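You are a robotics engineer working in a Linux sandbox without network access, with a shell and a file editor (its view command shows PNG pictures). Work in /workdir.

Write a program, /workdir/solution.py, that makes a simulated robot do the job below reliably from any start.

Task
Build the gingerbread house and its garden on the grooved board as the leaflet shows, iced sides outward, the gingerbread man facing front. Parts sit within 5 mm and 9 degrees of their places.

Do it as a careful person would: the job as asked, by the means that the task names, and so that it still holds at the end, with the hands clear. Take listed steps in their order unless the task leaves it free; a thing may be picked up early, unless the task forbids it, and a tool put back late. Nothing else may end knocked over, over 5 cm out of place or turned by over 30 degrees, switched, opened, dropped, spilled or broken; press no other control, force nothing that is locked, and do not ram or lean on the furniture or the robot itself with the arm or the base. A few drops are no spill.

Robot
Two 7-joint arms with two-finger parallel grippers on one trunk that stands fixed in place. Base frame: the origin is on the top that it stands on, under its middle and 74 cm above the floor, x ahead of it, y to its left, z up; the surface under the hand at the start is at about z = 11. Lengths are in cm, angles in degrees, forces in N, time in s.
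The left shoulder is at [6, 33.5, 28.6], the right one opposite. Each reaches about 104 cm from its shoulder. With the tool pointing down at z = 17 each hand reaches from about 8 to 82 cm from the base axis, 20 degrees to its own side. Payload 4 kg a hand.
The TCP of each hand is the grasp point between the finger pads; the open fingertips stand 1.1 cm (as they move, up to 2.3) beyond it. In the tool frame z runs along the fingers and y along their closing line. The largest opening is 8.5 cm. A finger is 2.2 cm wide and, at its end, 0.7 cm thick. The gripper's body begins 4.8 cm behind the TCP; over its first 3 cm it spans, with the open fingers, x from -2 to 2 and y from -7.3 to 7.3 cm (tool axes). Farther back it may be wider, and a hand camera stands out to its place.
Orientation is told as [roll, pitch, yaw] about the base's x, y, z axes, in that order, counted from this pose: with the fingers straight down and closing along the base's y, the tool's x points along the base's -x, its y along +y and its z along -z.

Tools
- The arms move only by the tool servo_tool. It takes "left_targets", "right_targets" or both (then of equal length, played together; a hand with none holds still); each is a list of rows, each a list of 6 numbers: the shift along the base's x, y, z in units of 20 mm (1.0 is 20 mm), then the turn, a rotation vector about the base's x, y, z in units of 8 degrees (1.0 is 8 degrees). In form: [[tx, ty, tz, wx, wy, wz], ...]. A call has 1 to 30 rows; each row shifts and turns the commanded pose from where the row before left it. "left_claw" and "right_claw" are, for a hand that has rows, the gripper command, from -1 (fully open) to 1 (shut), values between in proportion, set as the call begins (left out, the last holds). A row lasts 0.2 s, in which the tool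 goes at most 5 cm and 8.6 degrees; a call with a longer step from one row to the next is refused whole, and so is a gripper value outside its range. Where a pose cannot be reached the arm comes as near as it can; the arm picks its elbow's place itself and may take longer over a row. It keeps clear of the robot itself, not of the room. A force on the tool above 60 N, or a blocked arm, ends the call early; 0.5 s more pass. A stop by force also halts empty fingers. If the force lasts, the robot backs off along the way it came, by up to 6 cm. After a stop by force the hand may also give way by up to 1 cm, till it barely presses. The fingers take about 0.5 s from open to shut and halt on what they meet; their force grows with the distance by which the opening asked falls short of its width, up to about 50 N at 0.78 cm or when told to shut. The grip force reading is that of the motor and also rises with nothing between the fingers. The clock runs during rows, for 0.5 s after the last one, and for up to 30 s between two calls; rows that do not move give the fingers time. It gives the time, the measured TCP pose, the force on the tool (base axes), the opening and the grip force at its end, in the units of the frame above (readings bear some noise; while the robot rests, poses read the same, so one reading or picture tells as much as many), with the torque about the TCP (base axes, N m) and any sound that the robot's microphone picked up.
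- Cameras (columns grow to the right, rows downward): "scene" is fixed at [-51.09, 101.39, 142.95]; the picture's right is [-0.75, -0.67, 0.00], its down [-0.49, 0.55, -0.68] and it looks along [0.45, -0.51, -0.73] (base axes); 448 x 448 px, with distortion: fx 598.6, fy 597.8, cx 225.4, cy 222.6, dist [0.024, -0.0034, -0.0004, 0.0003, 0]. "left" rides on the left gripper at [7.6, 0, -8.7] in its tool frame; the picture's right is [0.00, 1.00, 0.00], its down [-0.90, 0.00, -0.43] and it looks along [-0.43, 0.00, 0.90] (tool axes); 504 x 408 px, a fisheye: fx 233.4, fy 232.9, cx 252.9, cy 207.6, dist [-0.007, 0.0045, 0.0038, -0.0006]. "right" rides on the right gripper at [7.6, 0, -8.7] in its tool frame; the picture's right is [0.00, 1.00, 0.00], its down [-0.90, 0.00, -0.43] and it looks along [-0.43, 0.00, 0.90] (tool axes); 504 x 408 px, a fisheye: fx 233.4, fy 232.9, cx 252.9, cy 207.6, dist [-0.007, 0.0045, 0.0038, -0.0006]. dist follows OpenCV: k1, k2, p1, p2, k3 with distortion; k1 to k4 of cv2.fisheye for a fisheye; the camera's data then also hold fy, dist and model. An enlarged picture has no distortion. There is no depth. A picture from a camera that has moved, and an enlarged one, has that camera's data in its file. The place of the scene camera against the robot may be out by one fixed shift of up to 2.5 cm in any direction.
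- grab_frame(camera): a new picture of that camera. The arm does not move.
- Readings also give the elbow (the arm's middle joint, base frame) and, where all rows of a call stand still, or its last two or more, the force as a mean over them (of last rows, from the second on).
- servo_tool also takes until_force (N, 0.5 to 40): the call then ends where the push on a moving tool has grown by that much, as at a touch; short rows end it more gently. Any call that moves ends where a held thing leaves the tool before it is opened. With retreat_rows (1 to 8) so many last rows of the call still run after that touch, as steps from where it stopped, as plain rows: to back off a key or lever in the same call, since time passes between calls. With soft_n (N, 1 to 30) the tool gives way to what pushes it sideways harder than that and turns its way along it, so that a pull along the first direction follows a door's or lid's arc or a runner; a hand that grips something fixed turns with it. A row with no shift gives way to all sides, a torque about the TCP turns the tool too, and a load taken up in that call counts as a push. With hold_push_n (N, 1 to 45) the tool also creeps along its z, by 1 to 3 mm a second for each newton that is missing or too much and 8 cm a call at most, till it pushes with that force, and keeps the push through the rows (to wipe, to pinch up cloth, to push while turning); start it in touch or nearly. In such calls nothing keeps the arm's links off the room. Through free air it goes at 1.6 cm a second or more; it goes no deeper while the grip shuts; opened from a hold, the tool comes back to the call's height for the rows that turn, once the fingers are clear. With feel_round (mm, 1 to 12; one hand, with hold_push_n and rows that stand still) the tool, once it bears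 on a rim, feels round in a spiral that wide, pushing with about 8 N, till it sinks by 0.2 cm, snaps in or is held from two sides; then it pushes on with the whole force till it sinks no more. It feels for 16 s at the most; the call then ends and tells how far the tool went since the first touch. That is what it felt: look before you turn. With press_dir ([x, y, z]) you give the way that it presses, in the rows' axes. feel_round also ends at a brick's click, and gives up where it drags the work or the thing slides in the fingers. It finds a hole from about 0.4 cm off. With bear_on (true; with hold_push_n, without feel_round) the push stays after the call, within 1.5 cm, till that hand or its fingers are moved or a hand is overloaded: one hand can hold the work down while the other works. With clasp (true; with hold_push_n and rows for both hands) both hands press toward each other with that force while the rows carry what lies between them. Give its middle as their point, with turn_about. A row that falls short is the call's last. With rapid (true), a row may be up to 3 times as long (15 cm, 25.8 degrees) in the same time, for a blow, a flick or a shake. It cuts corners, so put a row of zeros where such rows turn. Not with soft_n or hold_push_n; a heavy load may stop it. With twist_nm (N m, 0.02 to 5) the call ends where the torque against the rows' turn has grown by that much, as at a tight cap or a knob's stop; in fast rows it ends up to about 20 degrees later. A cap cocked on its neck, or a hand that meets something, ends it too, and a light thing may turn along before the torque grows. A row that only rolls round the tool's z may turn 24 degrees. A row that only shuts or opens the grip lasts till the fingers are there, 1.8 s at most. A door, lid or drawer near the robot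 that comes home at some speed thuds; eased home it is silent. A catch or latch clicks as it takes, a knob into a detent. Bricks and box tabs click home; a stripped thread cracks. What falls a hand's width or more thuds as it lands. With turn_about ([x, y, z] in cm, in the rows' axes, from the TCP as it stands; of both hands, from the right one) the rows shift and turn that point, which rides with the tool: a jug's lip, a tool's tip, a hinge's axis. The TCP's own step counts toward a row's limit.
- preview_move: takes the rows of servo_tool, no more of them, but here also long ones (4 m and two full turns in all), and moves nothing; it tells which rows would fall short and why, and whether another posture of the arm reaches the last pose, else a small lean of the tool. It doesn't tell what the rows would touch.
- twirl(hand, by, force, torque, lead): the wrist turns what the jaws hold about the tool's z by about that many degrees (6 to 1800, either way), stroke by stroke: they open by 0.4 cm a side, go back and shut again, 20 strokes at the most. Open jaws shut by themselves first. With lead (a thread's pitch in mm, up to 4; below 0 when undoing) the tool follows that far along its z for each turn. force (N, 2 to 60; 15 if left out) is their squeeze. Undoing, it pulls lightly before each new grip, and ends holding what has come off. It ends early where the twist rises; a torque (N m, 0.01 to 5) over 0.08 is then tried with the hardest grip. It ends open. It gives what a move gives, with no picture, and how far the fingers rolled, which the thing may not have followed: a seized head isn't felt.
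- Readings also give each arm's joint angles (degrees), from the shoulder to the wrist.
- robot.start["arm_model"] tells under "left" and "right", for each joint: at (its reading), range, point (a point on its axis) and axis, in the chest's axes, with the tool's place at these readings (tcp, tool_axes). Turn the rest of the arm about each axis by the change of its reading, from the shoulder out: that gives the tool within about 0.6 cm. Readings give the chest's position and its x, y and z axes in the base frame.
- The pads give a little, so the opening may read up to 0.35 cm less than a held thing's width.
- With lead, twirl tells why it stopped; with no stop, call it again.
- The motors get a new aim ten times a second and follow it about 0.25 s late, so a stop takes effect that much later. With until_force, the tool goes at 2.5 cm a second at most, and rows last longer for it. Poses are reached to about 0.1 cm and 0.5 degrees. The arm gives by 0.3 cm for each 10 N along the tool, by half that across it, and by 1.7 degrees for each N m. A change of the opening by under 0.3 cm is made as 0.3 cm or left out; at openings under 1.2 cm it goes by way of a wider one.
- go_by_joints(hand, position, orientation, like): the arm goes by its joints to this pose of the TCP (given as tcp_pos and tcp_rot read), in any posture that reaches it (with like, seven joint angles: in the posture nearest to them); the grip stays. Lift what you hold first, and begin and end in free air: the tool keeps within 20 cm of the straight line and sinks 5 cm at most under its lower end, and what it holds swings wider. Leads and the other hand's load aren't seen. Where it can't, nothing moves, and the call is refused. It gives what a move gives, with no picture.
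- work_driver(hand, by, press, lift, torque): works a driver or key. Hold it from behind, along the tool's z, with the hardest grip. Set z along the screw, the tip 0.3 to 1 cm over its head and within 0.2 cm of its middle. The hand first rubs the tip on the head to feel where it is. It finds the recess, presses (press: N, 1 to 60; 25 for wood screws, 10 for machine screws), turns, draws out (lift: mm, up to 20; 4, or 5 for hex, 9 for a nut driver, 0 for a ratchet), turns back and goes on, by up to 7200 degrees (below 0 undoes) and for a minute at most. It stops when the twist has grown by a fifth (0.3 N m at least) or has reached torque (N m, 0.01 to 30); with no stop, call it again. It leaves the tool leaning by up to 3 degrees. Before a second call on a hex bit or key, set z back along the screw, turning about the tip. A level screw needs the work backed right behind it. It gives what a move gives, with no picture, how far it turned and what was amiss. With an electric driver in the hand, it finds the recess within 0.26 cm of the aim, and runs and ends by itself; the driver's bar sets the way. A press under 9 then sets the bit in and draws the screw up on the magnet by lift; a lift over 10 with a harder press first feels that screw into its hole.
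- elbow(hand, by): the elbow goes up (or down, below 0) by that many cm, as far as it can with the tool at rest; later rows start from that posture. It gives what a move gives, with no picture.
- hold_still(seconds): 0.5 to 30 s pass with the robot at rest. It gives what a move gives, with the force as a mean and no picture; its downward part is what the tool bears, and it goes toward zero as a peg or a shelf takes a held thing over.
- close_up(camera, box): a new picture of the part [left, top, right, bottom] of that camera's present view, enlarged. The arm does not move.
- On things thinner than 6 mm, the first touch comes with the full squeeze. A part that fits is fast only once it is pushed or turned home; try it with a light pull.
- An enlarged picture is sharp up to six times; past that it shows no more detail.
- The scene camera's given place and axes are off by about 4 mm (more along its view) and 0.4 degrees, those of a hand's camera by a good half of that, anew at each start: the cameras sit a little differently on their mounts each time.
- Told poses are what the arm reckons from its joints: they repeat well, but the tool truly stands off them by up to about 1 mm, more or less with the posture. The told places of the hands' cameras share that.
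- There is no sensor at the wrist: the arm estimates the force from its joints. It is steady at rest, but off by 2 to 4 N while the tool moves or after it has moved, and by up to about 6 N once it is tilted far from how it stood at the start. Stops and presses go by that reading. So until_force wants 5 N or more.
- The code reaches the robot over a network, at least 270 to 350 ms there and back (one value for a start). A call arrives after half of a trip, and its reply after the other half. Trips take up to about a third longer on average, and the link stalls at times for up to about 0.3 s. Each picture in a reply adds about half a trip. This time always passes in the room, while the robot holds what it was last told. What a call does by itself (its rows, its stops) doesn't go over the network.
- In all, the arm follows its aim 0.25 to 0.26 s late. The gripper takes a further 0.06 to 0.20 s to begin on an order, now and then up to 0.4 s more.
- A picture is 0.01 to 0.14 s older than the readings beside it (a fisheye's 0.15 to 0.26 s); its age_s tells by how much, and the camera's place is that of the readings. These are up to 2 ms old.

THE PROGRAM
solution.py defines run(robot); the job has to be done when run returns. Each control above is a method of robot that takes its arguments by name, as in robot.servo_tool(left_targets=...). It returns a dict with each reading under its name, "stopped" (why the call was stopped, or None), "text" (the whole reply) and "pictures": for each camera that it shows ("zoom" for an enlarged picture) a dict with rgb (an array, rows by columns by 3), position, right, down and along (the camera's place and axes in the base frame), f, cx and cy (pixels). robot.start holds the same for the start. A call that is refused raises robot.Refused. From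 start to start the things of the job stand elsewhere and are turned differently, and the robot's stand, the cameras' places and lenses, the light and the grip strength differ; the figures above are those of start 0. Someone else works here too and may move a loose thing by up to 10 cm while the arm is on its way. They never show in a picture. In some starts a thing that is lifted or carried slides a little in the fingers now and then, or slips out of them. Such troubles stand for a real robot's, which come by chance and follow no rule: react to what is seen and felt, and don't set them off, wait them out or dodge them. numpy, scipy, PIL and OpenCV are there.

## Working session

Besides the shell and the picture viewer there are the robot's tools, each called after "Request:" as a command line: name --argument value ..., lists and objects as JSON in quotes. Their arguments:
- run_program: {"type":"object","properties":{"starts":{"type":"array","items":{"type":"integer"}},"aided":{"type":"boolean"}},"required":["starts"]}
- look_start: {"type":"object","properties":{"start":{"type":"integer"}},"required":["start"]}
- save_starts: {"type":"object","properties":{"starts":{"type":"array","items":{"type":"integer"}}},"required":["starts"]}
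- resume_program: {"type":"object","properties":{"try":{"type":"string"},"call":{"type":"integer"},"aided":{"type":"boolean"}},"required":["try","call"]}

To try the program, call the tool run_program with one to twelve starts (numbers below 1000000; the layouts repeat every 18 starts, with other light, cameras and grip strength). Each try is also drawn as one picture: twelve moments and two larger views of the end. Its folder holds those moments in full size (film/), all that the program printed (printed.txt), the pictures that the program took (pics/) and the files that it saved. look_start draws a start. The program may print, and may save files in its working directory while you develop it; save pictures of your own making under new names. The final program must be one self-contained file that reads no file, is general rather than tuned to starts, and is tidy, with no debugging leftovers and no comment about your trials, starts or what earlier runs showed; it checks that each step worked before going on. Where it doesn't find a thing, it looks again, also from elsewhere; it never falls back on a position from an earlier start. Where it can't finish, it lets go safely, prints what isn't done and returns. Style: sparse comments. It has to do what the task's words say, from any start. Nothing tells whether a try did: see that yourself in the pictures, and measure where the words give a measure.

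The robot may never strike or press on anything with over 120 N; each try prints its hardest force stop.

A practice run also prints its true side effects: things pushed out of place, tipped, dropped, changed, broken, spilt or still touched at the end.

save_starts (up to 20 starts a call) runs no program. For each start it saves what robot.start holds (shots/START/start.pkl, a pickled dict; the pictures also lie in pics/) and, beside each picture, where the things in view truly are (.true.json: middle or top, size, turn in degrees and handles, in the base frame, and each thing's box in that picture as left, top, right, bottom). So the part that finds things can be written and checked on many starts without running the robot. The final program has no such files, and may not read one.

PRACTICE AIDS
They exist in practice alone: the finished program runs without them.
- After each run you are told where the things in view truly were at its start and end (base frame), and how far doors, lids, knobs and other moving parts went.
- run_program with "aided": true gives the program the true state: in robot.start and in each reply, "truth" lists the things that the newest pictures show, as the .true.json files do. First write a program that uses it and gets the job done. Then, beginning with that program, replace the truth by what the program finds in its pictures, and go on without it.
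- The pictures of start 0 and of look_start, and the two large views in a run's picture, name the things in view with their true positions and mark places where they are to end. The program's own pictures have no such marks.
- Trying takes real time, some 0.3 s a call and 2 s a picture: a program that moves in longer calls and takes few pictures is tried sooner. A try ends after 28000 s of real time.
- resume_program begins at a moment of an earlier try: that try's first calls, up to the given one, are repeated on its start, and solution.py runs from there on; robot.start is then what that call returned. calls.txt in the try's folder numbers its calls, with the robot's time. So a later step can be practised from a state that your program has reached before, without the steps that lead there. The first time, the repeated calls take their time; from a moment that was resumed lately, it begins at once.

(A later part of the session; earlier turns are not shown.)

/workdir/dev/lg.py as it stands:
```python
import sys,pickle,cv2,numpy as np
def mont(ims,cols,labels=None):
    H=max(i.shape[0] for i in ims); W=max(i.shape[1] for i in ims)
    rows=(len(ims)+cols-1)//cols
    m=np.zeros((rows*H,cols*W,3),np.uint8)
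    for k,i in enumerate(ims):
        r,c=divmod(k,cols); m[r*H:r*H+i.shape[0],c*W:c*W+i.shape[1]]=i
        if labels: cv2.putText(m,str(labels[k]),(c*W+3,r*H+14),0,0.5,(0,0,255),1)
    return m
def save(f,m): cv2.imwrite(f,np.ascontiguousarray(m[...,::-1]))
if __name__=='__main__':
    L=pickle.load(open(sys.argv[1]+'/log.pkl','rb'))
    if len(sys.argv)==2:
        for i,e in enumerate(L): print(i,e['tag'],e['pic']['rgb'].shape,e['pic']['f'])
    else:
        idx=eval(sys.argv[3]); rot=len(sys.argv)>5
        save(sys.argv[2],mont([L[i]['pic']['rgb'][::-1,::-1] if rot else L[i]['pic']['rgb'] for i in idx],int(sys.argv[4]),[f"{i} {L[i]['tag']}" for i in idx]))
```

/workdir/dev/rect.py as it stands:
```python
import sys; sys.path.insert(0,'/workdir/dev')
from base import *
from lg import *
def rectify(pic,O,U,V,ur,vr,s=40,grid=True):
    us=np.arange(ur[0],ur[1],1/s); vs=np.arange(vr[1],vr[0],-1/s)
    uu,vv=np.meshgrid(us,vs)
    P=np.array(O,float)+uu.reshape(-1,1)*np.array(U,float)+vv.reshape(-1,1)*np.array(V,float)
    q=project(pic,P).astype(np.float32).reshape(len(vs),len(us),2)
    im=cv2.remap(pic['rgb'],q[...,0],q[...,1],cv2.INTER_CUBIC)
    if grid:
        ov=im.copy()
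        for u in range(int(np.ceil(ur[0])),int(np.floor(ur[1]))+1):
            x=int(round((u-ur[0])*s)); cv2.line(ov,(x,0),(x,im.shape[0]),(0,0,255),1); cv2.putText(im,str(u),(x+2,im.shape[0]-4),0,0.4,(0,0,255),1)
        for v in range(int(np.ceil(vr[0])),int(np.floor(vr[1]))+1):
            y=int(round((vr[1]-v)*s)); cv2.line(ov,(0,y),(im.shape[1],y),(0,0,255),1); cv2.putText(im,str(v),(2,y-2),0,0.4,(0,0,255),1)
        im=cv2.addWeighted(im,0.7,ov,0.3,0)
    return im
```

View /workdir/dev/a.png

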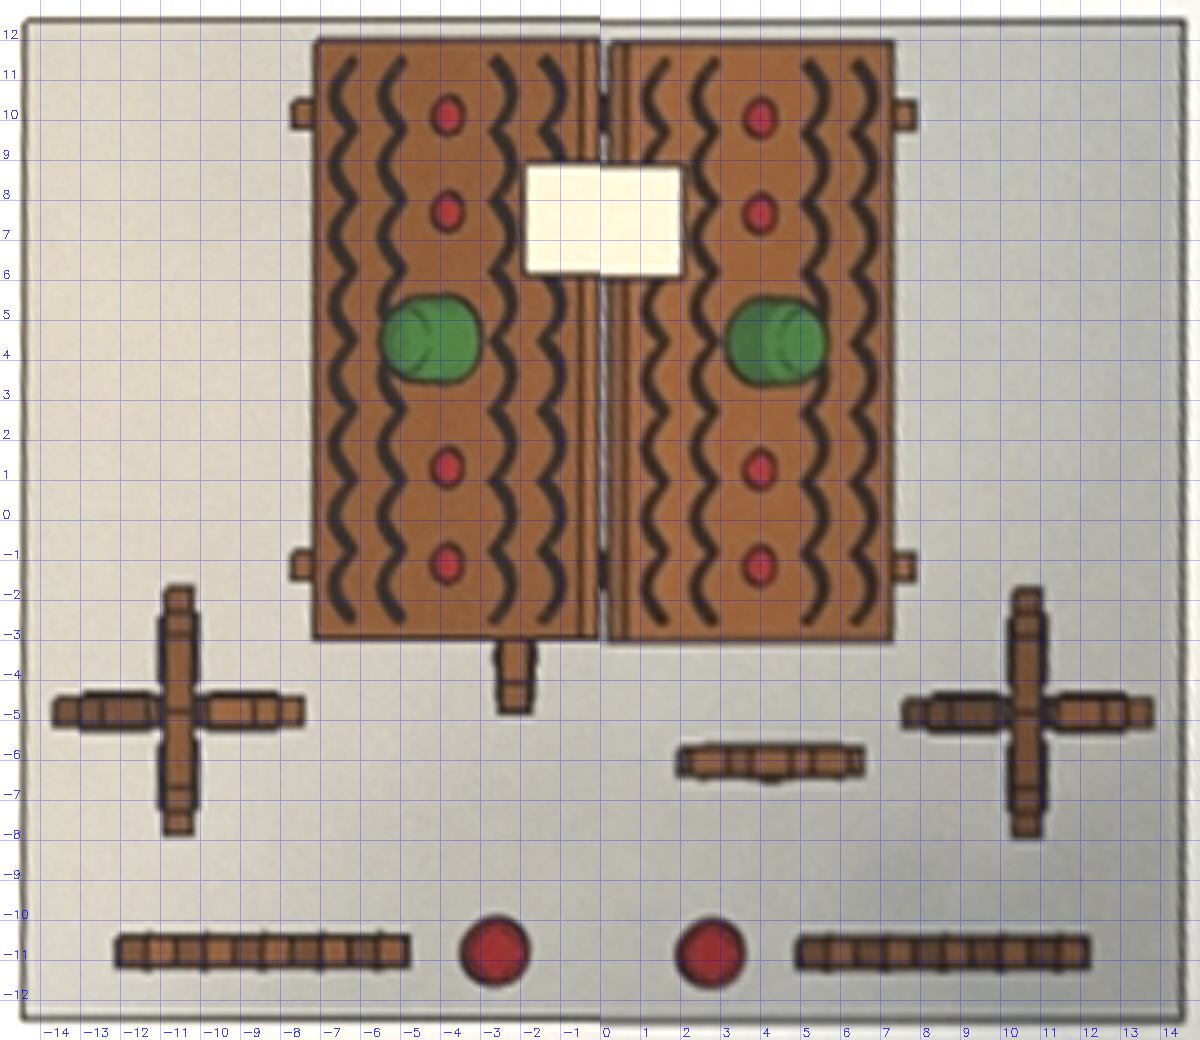

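```bash
cd /workdir; python3 dev/lg.py runs/005_start11 | awk '{printf "%s:%s(%s) ",$1,$2,$NF}'; cat dev/x2.py | head -70
```

```text
0:g(233.4) 1:grip8.5(623.3) 2:own8.5(233.4) 3:grip4(623.3) 4:own4(233.4) 5:grip2(623.3) 6:own2(233.4) 7:grip0.7(623.3) 8:own0.7(233.4) 9:gripside(419.8) 10:fence(233.4) 11:fence(233.4) 12:fence(841.2) 13:fence(1130.0) 14:lower(233.4) 15:lower(233.4) 16:lower(853.8) 17:lower(1135.6) 18:upper(233.4) 19:upper(233.4) 20:upper(853.8) 21:upper(1135.6) 22:door(233.4) 23:door(233.4) 24:door(845.9) 25:door(1135.6) 26:door(845.9) 27:wall(233.4) 28:wall(233.4) 29:wall(853.8) 30:wall(1135.6) 31:wall(853.8) def run(robot):
    g=Rig(robot)
    try:
        L,Rr='left','right'
        R=rpyR((0,-64.5,90))
        g.joints(Rr,np.array([34,-12,27])-R@CAMP,(0,-64.5,90))
        g.joints(L,[34,20,22],(0,0,90))
        g.grab(Rr,'g')
        for o in (8.5,4,2,0.7):
            g.claw(L,o); g.zoom(Rr,[34,20,28],85,f'grip{o}'); g.grab(L,f'own{o}')
        g.move(L,[34,20,22],(0,0,180)); g.zoom(Rr,[34,20,32],110,'gripside')
        g.move(L,[34,20,22],(0,0,90))
        for d in (0.03,0.03,0.03,0.03,-0.03,-0.03,-0.1,0,0):
            g.move(L,g.cmd[L][0]+[d,d,d])
        for name,x,y,z in (('fence',28.5,37.5,3.9),('lower',33.5,28.9,6.8),('upper',33.5,38.1,6.8),('door',38.5,26.7,4.9),('wall',38.5,38.5,7.2)):
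            g.claw(L,2.2)
            g.move(L,[x,y,22],(0,0,90)); g.move(L,[x,y,z+4],step=3); g.move(L,[x,y,z],step=1,until_force=8)
            g.claw(L,0.4,4); g.grab(L,name+' held')
            g.move(L,[x,y,z+2.5],step=.5); g.grab(L,name+' up')
            g.move(L,[x,y,24],step=3)
            g.move(L,[34,10,30-(z-.4)/2*0],(0,0,180),step=3)
            g.zoom(Rr,[34,10,30-(z-.4)/2+.6],65,name+' face')
            g.move(L,[34,10,30],(0,0,90),step=3)
            g.zoom(Rr,[34,10,30-(z-.4)/2],50,name+' edge')
            if name in('door','wall'):
                g.move(L,[34,10,30],(0,0,0),step=3)
                g.zoom(Rr,[34,10,30-(z-.4)/2+.6],65,name+' face2')
                g.move(L,[34,10,30],(0,0,90),step=3)
            g.move(L,[x,y,24],(0,0,90),step=3); g.move(L,[x,y,z+2.0],step=3); g.move(L,[x,y,z],step=.3,until_force=8)
            g.claw(L,2.2); g.move(L,[x,y,22],step=3)
    finally: g.save()
```

```bash
cd /workdir; python3 dev/lg.py runs/005_start11 dev/a.png "[11,15,19,23,28,12,16,20,24,29,13,17,21,25,30]" 5; python3 -c "
import cv2
i=cv2.imread('dev/a.png'); cv2.imwrite('dev/a.png',cv2.resize(i,None,fx=.75,fy=.75,interpolation=cv2.INTER_AREA))"
```

```text
(no output)
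```

View /workdir/dev/a.png

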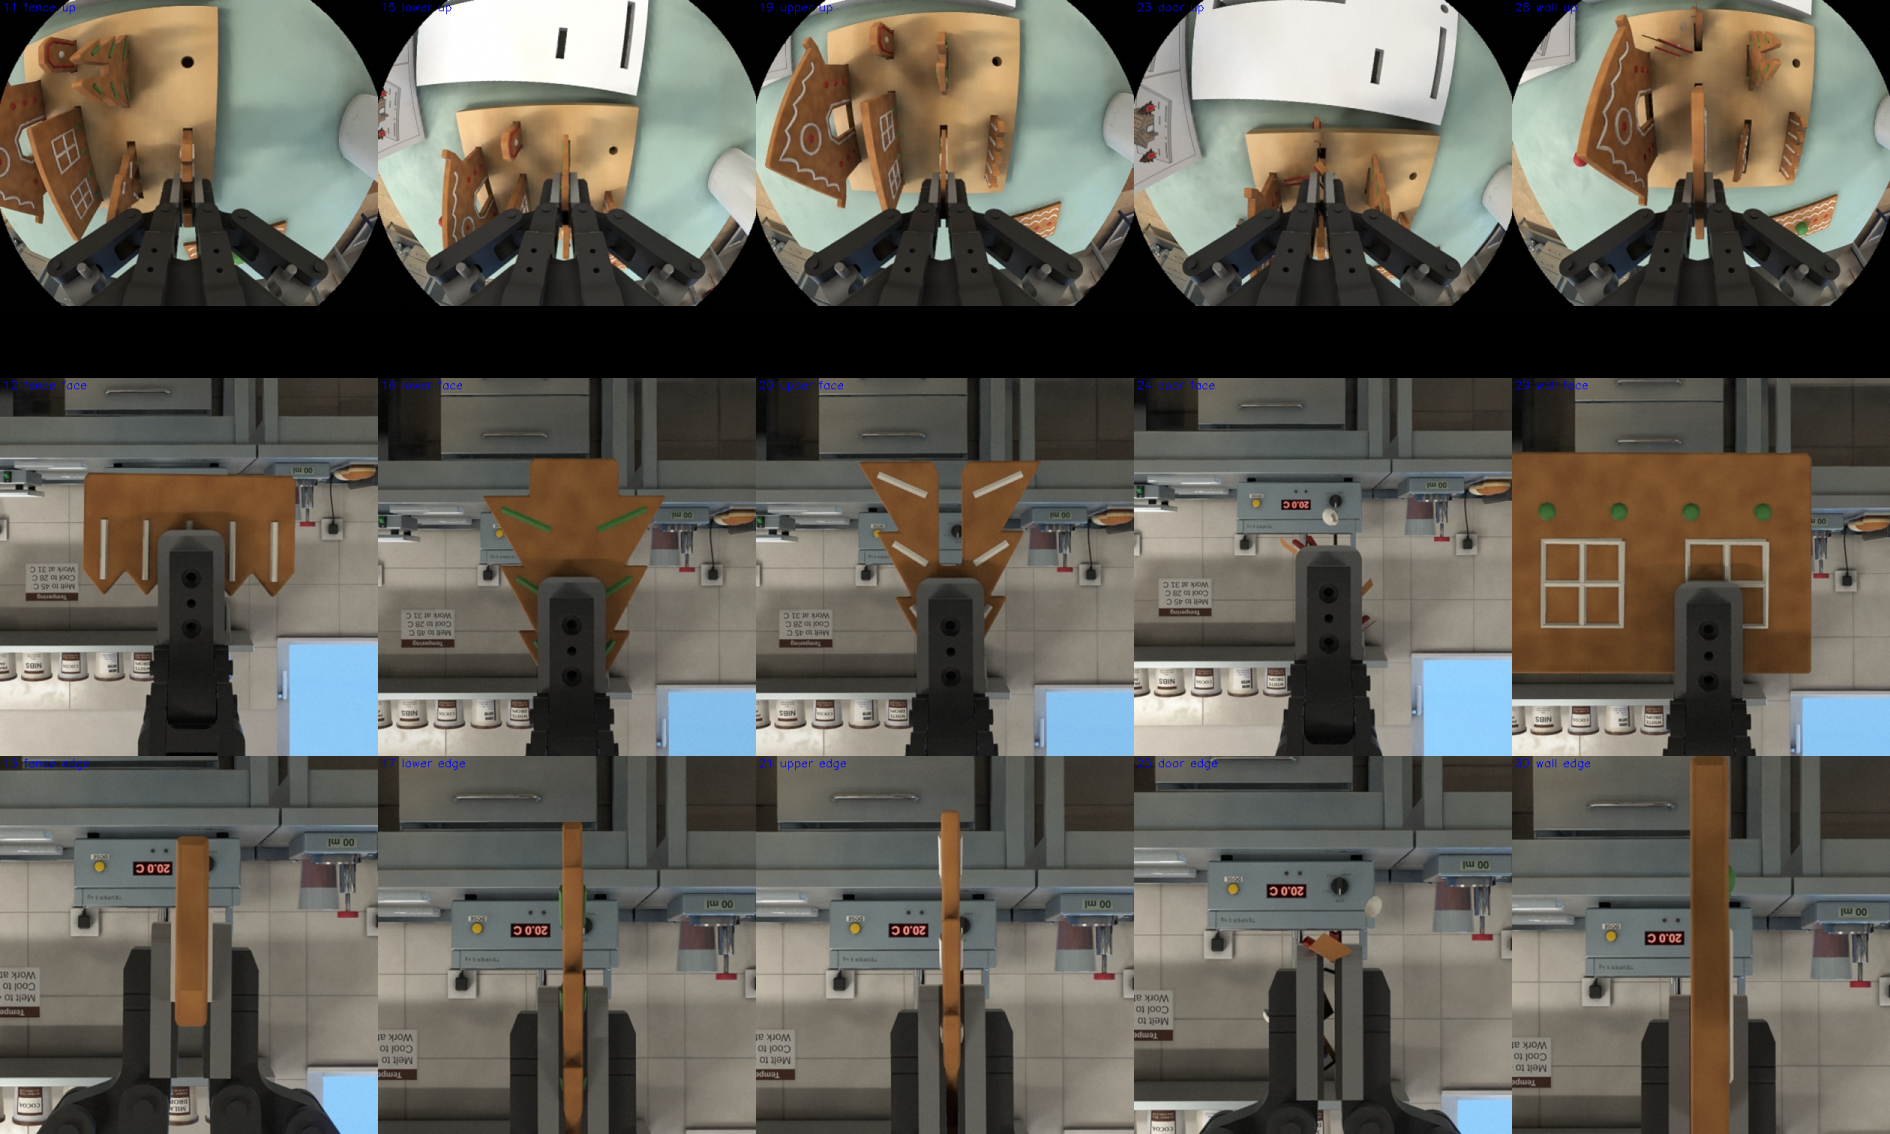

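```bash
cd /workdir; cat dev/x3.py; grep -E "claw" runs/006_start11/printed.txt | awk '{print $4,$6,$8}' | tr '\n' ';'; python3 - <<'E'
import json,glob
for s in range(18):
    T={}
    for f in glob.glob(f'shots/{s}/pics/*.true.json'):
        d=json.load(open(f)); d=d if isinstance(d,list) else d.get('things',d)
        for t in d: T[(t['name'],tuple(t['centre']))]=t
    o=[]
    for (n,c),t in sorted(T.items()):
        if any(k in n for k in('board','plain','post','roof','chim','leaf')): o.append(f"{n.split()[-1][:4]}({c[0]:.0f},{c[1]:.0f},{t.get('yaw')})")
    j=json.load(open(f'shots/{s}/pics/000_scene.json'))
    print(s,' '.join(o),[round(v) for v in j['position']])
E
```

```text
def run(robot):
    g=Rig(robot); t0=time.time()
    try:
        L,Rr='left','right'
        g.joints(L,[36,30,22],(0,0,90))
        for o in (0.8,0.7,0.65,0.6,0.55,0.5,0.45,0.3):
            g.claw(L,2.2,2); g.claw(L,o,3)
        for name,x,y,z in (('lower',33.5,28.9,6.8),('door',38.5,26.7,4.9),('upper',33.5,38.1,7.3),('wall',38.5,38.5,7.2)):
            print(name,time.time()-t0)
            g.claw(L,2.2)
            g.move(L,[x,y,22],(0,0,90)); g.move(L,[x,y,z+4],step=3); g.move(L,[x,y,z],step=1)
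            for o in (0.8,0.72,0.68,0.64,0.6,0.56,0.5,0.45,0.7,0.6):
                g.claw(L,o,3)
                if o in (0.72,0.64,0.56,0.45):
                    g.move(L,[x,y,z+.8]); g.grab(L,f'{name}{o}'); print([(t['name'],t['centre'],t['size']) for t in g.log[-1]['truth'] if abs(t['centre'][0]-x)<1 and abs(t['centre'][1]-y)<2.5]); g.move(L,[x,y,z])
                g.claw(L,2.2,2)
            g.move(L,[x,y,22],step=3)
        print(time.time()-t0)
    finally: g.save()
2.2 2.24 0.0;0.8 0.87 0.1;2.2 2.2 0.0;0.7 0.8 0.1;2.2 2.2 0.1;0.65 0.55 0.0;2.2 2.17 0.1;0.6 0.55 0.0;2.2 2.17 0.0;0.55 0.51 0.0;2.2 2.24 0.1;0.5 0.44 0.1;2.2 2.24 0.1;0.45 0.51 0.0;2.2 2.2 0.1;0.3 0.25 0.0;2.2 2.24 0.0;0.8 0.87 0.1;2.2 2.17 0.0;0.72 0.76 0.0;2.2 2.24 0.0;0.68 0.72 0.1;2.2 2.2 0.0;0.64 0.68 2.0;2.2 2.17 0.1;0.6 0.68 5.3;2.2 2.24 0.1;0.56 0.68 7.2;2.2 2.24 0.0;0.5 0.68 7.6;2.2 2.24 0.0;0.45 0.68 8.1;2.2 2.24 0.1;0.7 0.68 0.7;2.2 2.2 0.1;0.6 0.68 3.1;2.2 2.17 0.1;2.2 2.17 0.0;0.8 0.72 0.1;2.2 2.24 0.0;0.72 0.68 2.2;2.2 2.2 0.1;0.68 0.76 0.1;2.2 2.17 0.0;0.64 0.68 5.3;2.2 2.17 0.1;0.6 0.68 7.0;2.2 2.24 0.2;0.56 0.68 7.7;2.2 2.24 0.2;0.5 0.68 7.1;2.2 2.24 0.1;0.45 0.8 21.6;2.2 2.2 0.1;0.7 0.8 0.1;2.2 2.2 0.0;0.6 0.61 0.1;2.2 2.2 0.0;2.2 2.2 0.1;0.8 0.8 0.1;2.2 2.2 0.0;0.72 0.76 0.0;2.2 2.17 0.1;0.68 0.76 0.2;2.2 2.17 0.0;0.64 0.68 4.3;2.2 2.24 0.2;0.6 0.68 0.8;2.2 2.2 0.0;0.56 0.47 43.4;2.2 2.2 0.0;0.5 0.61 0.0;2.2 2.2 0.0;0.45 0.47 8.3;2.2 2.2 0.0;0.7 0.8 0.0;2.2 2.2 0.0;0.6 0.61 0.0;2.2 2.2 0.0;2.2 2.2 0.1;0.8 0.8 0.0;2.2 2.2 0.0;0.72 0.8 0.0;2.2 2.2 0.0;0.68 0.68 3.4;2.2 2.24 0.0;0.64 0.72 0.1;2.2 2.2 0.0;0.6 0.68 1.9;2.2 2.17 0.1;0.56 0.68 5.1;2.2 2.24 0.0;0.5 0.68 6.5;2.2 2.2 0.1;0.45 0.68 8.7;2.2 2.2 0.1;0.7 0.68 2.9;2.2 2.17 0.0;0.6 0.68 4.8;2.2 2.24 0.0;0 post(15,24,-112.0) post(17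,8,29.0) boar(38,2,-91.0) gabl(44,-26,-90.0) pane(36,49,-36.0) [-51, 101, 143]
1 post(38,60,134.0) post(54,-4,85.0) boar(34,22,-92.0) gabl(44,-6,-90.0) pane(15,66,-90.0) [-24, -33, 79]
2 post(16,29,-32.0) post(52,-11,-47.0) boar(30,8,-88.0) gabl(38,-16,-90.0) pane(18,59,146.0) [-32, 87, 118]
3 post(46,28,-32.0) post(56,-17,-8.0) boar(34,9,-88.0) gabl(44,-16,-90.0) pane(34,60,75.0) [-12, 97, 42]
4 post(16,46,-4.0) post(31,-6,-27.0) boar(34,14,-90.0) gabl(44,-16,-90.0) pane(36,62,-15.0) [-74, 107, 132]
5 post(14,-14,-88.0) post(42,49,-118.0) boar(33,12,-84.0) gabl(44,-16,-90.0) pane(39,61,44.0) [-14, 56, 101]
6 post(37,24,34.0) post(56,-36,45.0) boar(25,-1,-90.0) gabl(34,-26,-90.0) pane(11,47,-120.0) [-48, -96, 89]
7 post(34,-25,109.0) boar(21,-6,-89.0) gabl(28,-32,-90.0) pane(33,43,102.0) pane(42,-48,-85.0) [-64, -128, 114]
8 post(16,40,168.0) post(21,-9,32.0) boar(34,9,-90.0) gabl(44,-16,-90.0) pane(27,61,-65.0) [-47, 114, 139]
9 post(47,-7,42.0) post(53,41,45.0) boar(38,11,-94.0) gabl(44,-16,-90.0) pane(14,49,145.0) [-9, 120, 83]
10 post(12,-13,-120.0) post(42,22,-157.0) boar(33,1,-95.0) gabl(38,-26,-90.0) pane(33,47,-111.0) [-46, -96, 148]
11 post(43,-34,72.0) post(50,37,50.0) boar(37,7,-97.0) gabl(44,-22,-90.0) pane(21,53,104.0) [-16, -46, 97]
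12 post(41,-40,158.0) post(44,42,-58.0) boar(32,2,-85.0) gabl(44,-26,-90.0) pane(26,51,23.0) [-1, -38, 97]
13 post(21,-53,-99.0) post(45,9,-26.0) boar(29,-4,-91.0) gabl(38,-32,-90.0) pane(21,44,158.0) [-19, 37, 107]
14 post(21,13,96.0) post(29,-42,132.0) boar(21,-5,-88.0) gabl(28,-32,-90.0) pane(21,45,-112.0) [-7, -1, 79]
15 post(9,19,-46.0) post(19,59,-174.0) boar(33,16,-93.0) gabl(38,-12,-90.0) pane(6,48,155.0) [-14, -33, 101]
16 post(22,-25,42.0) post(56,22,136.0) boar(38,-10,-91.0) gabl(44,-36,-90.0) pane(22,36,-79.0) [-55, -131, 113]
17 post(16,-11,-159.0) post(51,36,56.0) boar(32,5,-96.0) gabl(38,-22,-90.0) pane(44,54,46.0) [-49, 97, 94]
```

View /workdir/dev/m_scene0.png

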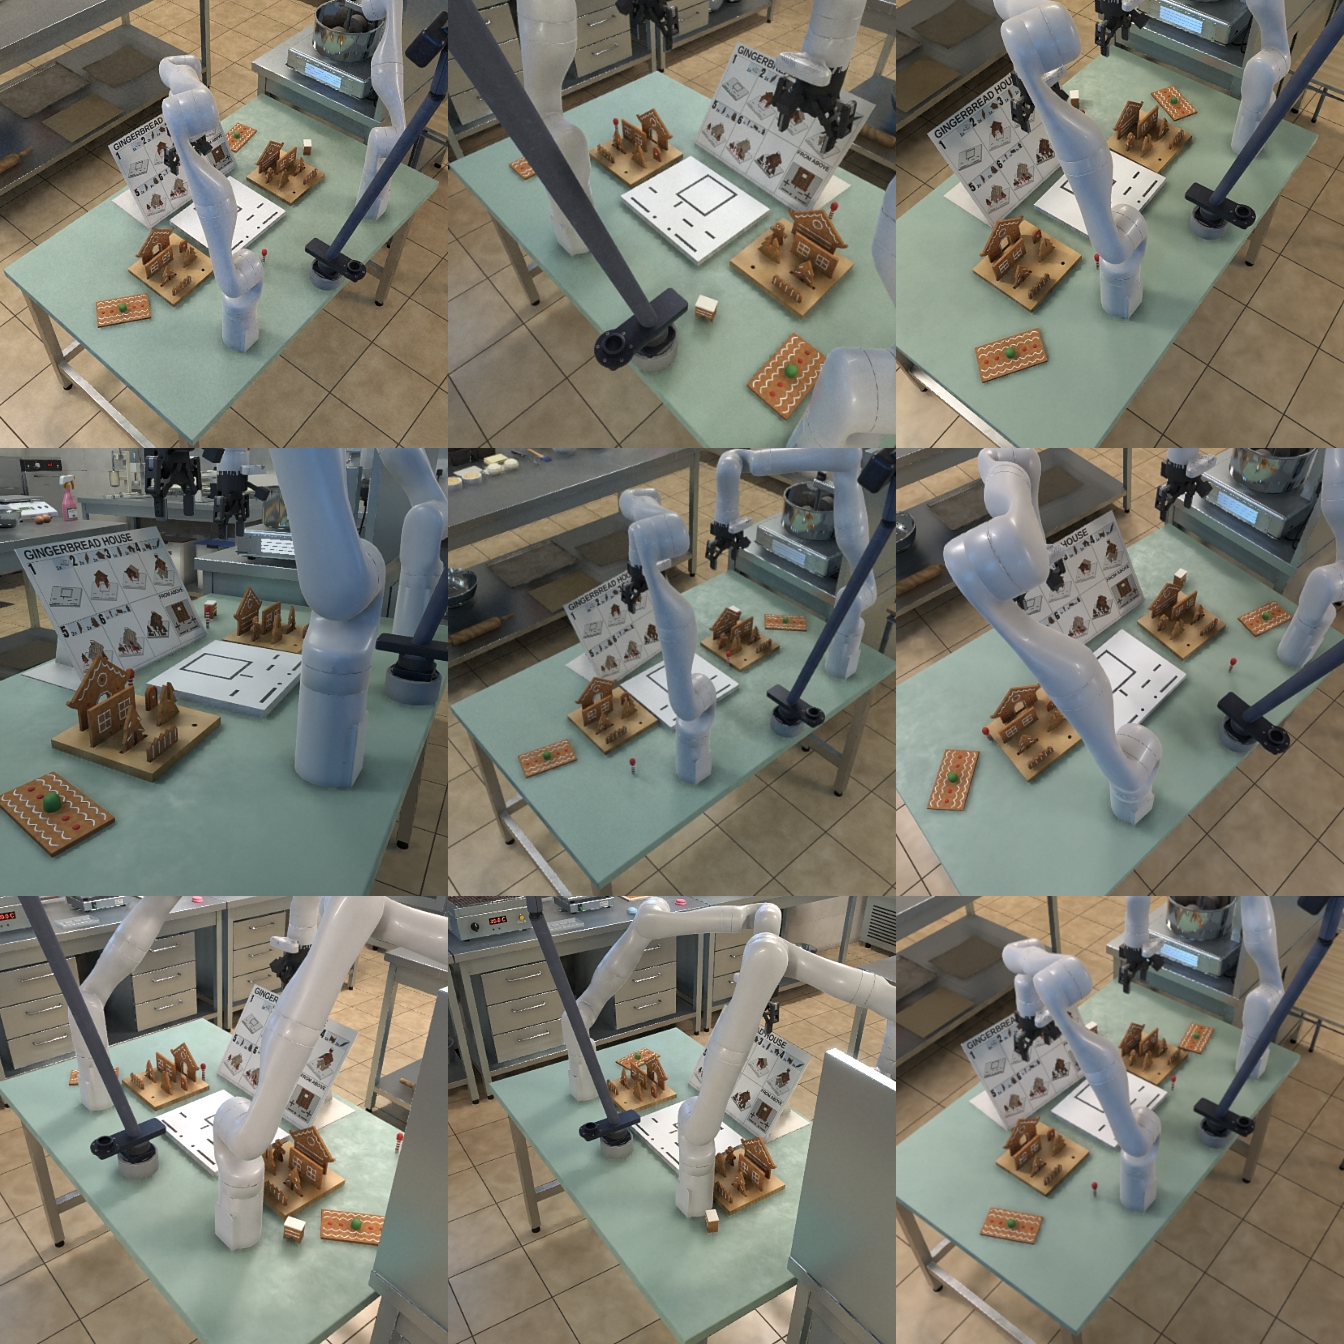

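```bash
cd /workdir; python3 - <<'E'
import pickle,numpy as np
for s in range(18):
    d=pickle.load(open(f'shots/{s}/start.pkl','rb'))
    print(s,*[(np.round(d[h+'_tcp_pos']).astype(int).tolist(),np.round(d[h+'_joint angles']).astype(int).tolist()) for h in('left','right')])
print(d['arm_model']['left']['range'],d['arm_model']['right']['range'], d['arm_model']['left'].keys())
import sys; sys.path.insert(0,'dev')
from lg import *
d=pickle.load(open('shots/0/start.pkl','rb'))
s=d['pictures']['scene']['rgb']
import cv2
e=pickle.load(open('shots/4/start.pkl','rb'))['pictures']['scene']['rgb']
save('dev/a.png',mont([cv2.resize(s[:224,224:],None,fx=2.25,fy=2.25,interpolation=cv2.INTER_CUBIC),d['pictures']['right']['rgb'],cv2.resize(e[:224,224:],None,fx=2.25,fy=2.25,interpolation=cv2.INTER_CUBIC)],3))
E
grep -v "^\s*$" runs/007_start0/printed.txt | cut -c1-260 | head -12
```

```text
0 ([44, 13, 28], [5, 22, -33, 88, 12, 74, 141]) ([41, -82, 37], [-45, 48, 43, 26, -33, 112, -116])
1 ([43, 46, 33], [-1, 11, 23, 91, -4, 79, -156]) ([38, -1, 32], [44, 20, -2, 80, 1, 80, 134])
2 ([43, 16, 27], [-2, 20, -38, 93, 13, 71, 142]) ([43, -16, 30], [-8, 19, -44, 90, 14, 77, 142])
3 ([44, 15, 33], [-3, 19, -41, 84, 13, 82, 142]) ([50, -20, 25], [-15, 32, -50, 86, 25, 73, 142])
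4 ([41, 20, 32], [-12, 13, -40, 92, 8, 78, 152]) ([44, -14, 32], [0, 20, -38, 85, 12, 79, 142])
5 ([50, 22, 30], [-18, 27, -50, 83, 21, 79, 147]) ([49, -23, 31], [-24, 29, -60, 82, 25, 83, 144])
6 ([54, 3, 31], [24, 39, -18, 52, 11, 90, 142]) ([47, -56, 25], [-10, 26, 30, 86, -14, 72, -138])
7 ([45, -8, 33], [50, 37, 10, 51, -6, 93, 138]) ([40, -59, 30], [-26, 17, 17, 88, -5, 75, -137])
8 ([49, 23, 25], [-13, 26, -38, 90, 17, 70, 152]) ([43, -17, 29], [-9, 20, -46, 93, 15, 74, 141])
9 ([43, 17, 34], [4, 15, -27, 85, 7, 82, 150]) ([43, -15, 33], [-4, 19, -43, 83, 13, 82, 142])
10 ([38, -1, 27], [44, 23, -4, 84, 2, 73, 132]) ([41, -36, 33], [111, -34, 80, 98, 33, 89, 146])
11 ([52, 17, 26], [-6, 32, -43, 80, 22, 76, 142]) ([47, -28, 34], [-40, 31, -78, 83, 31, 90, 143])
12 ([54, 8, 34], [14, 35, -28, 57, 15, 92, 143]) ([43, -34, 30], [119, -38, 82, 99, 38, 87, 139])
13 ([54, -3, 34], [34, 45, -9, 33, 7, 102, 141]) ([41, -43, 29], [45, 25, 86, 102, -25, 78, -134])
14 ([37, -3, 27], [37, 26, -19, 80, 9, 75, 124]) ([40, -46, 33], [20, 9, 49, 95, -7, 79, -150])
15 ([46, 29, 29], [-40, 29, -70, 92, 28, 79, 146]) ([44, -12, 33], [8, 21, -32, 80, 11, 82, 141])
16 ([45, -8, 35], [47, 37, 4, 47, -2, 97, 136]) ([46, -49, 29], [13, 22, 50, 89, -17, 77, -141])
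17 ([54, 8, 30], [14, 35, -26, 63, 14, 85, 143]) ([46, -29, 28], [-42, 40, -85, 93, 40, 84, 134])
[[-175.0, 175.0], [-126.0, 126.0], [-175.0, 175.0], [2.0, 145.0], [-175.0, 175.0], [-117.0, 117.0], [-175.0, 175.0]] [[-175.0, 175.0], [-126.0, 126.0], [-175.0, 175.0], [2.0, 145.0], [-175.0, 175.0], [-117.0, 117.0], [-175.0, 175.0]] dict_keys(['at', 'range', 'point', 'axis', 'slides', 'tcp', 'tool_axes'])
4 1.3 stopped in row 3 (right hand): the arm was blocked (upper arm on something outside); the commanded pose is now the measured one [([44.11, 12.85, 33.13], [4.5, 19.5, -33.3, 81.7, 10.7, 81.6, 142.3]), ([41.77, -81.36, 38.99], [-46.7, 48.2, 41.7, 19.3, -33.
12 3.1 stopped in row 4 (right hand): the arm was blocked (hand on something outside); the commanded pose is now the measured one [([40.76, 14.9, 32.96], [0.8, 16.2, -33.9, 86.3, 7.1, 82.5, 145.0]), ([41.24, -78.65, 38.25], [-28.4, 34.8, 47.6, 52.7, -22.0, 91.
18
40 8.9 stopped in row 3 (right hand): the arm was blocked (hand on something outside); the commanded pose is now the measured one [([41.78, 20.6, 30.29], [-2.4, 12.7, -27.0, 94.5, 6.3, 74.7, 124.3]), ([40.01, -79.35, 37.52], [-42.7, 32.4, 34.8, 54.8, -29.1, 91
66 13.2 stopped in row 11 (right hand): the arm was blocked (hand on something outside); the commanded pose is now the measured one [([45.39, 13.34, 30.3], [16.0, 19.8, -14.3, 83.7, 4.4, 77.5, 37.7]), ([43.42, -77.9, 38.87], [-15.7, 31.9, 56.7, 62.4, -20.8, 79
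87 16.6 stopped in row 6 (right hand): the arm was blocked (hand on something outside); the commanded pose is now the measured one [([43.75, 10.67, 28.68], [24.2, 19.4, -7.9, 86.8, 1.8, 74.0, -2.6]), ([42.55, -77.43, 38.46], [-11.1, 51.5, 98.7, 55.8, -51.4, 10
101.01547360420227 1798450492.4074137 1798450593.4228907
```

View /workdir/dev/a.png

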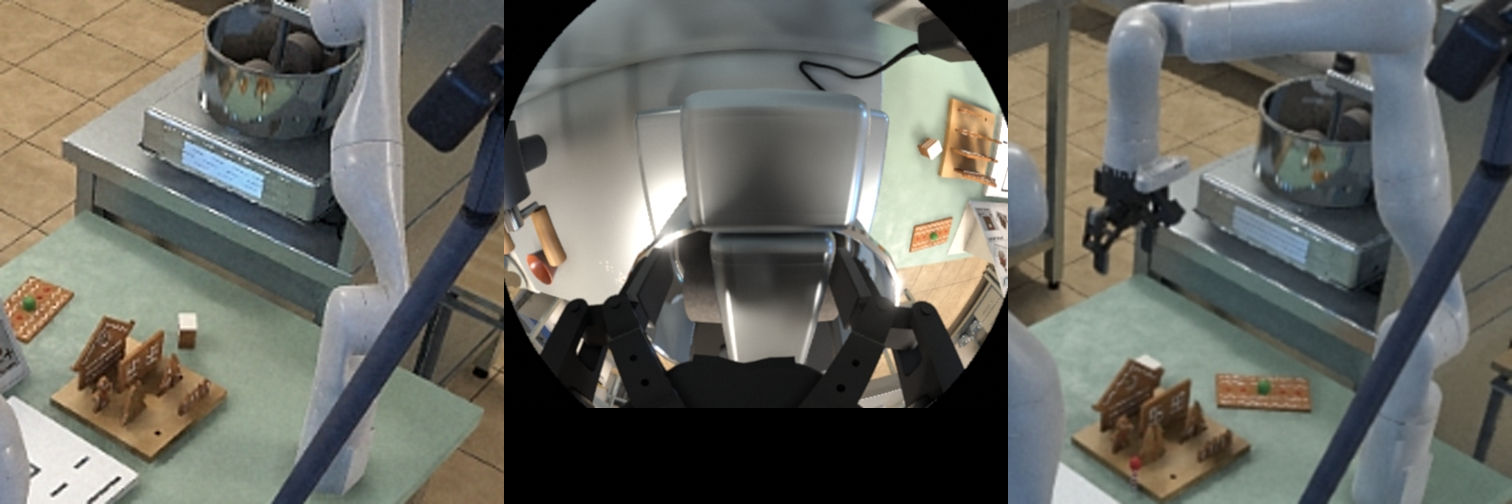

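```bash
cd /workdir; cat > dev/t5.py <<'E'
import sys; sys.path.insert(0,'/workdir/dev')
from rect import *
ims=[]
for s in (1,6,7,14,15):
    L=pickle.load(open(f'runs/007_start{s}/log.pkl','rb'))
    for i in (0,1):
        im=rectify(L[i]['pic'],[0,0,0],[0,-1,0],[1,0,0],(-100,80),(-20,80),s=3,grid=False)
        for y in range(-80,101,20): cv2.putText(im,str(y),(int((100-y)*3)-8,297),0,.35,(0,0,255)); cv2.line(im,(int((100-y)*3),280),(int((100-y)*3),286),(0,0,255))
        for x in range(-20,81,20): cv2.putText(im,str(x),(8,int((80-x)*3)+3),0,.35,(0,0,255)); cv2.line(im,(0,int((80-x)*3)),(6,int((80-x)*3)),(0,0,255))
        ims.append(im)
save('dev/a.png',mont(ims,2,[1,1,6,6,7,7,14,14,15,15]))
E
python3 dev/t5.py
```

```text
(no output)
```

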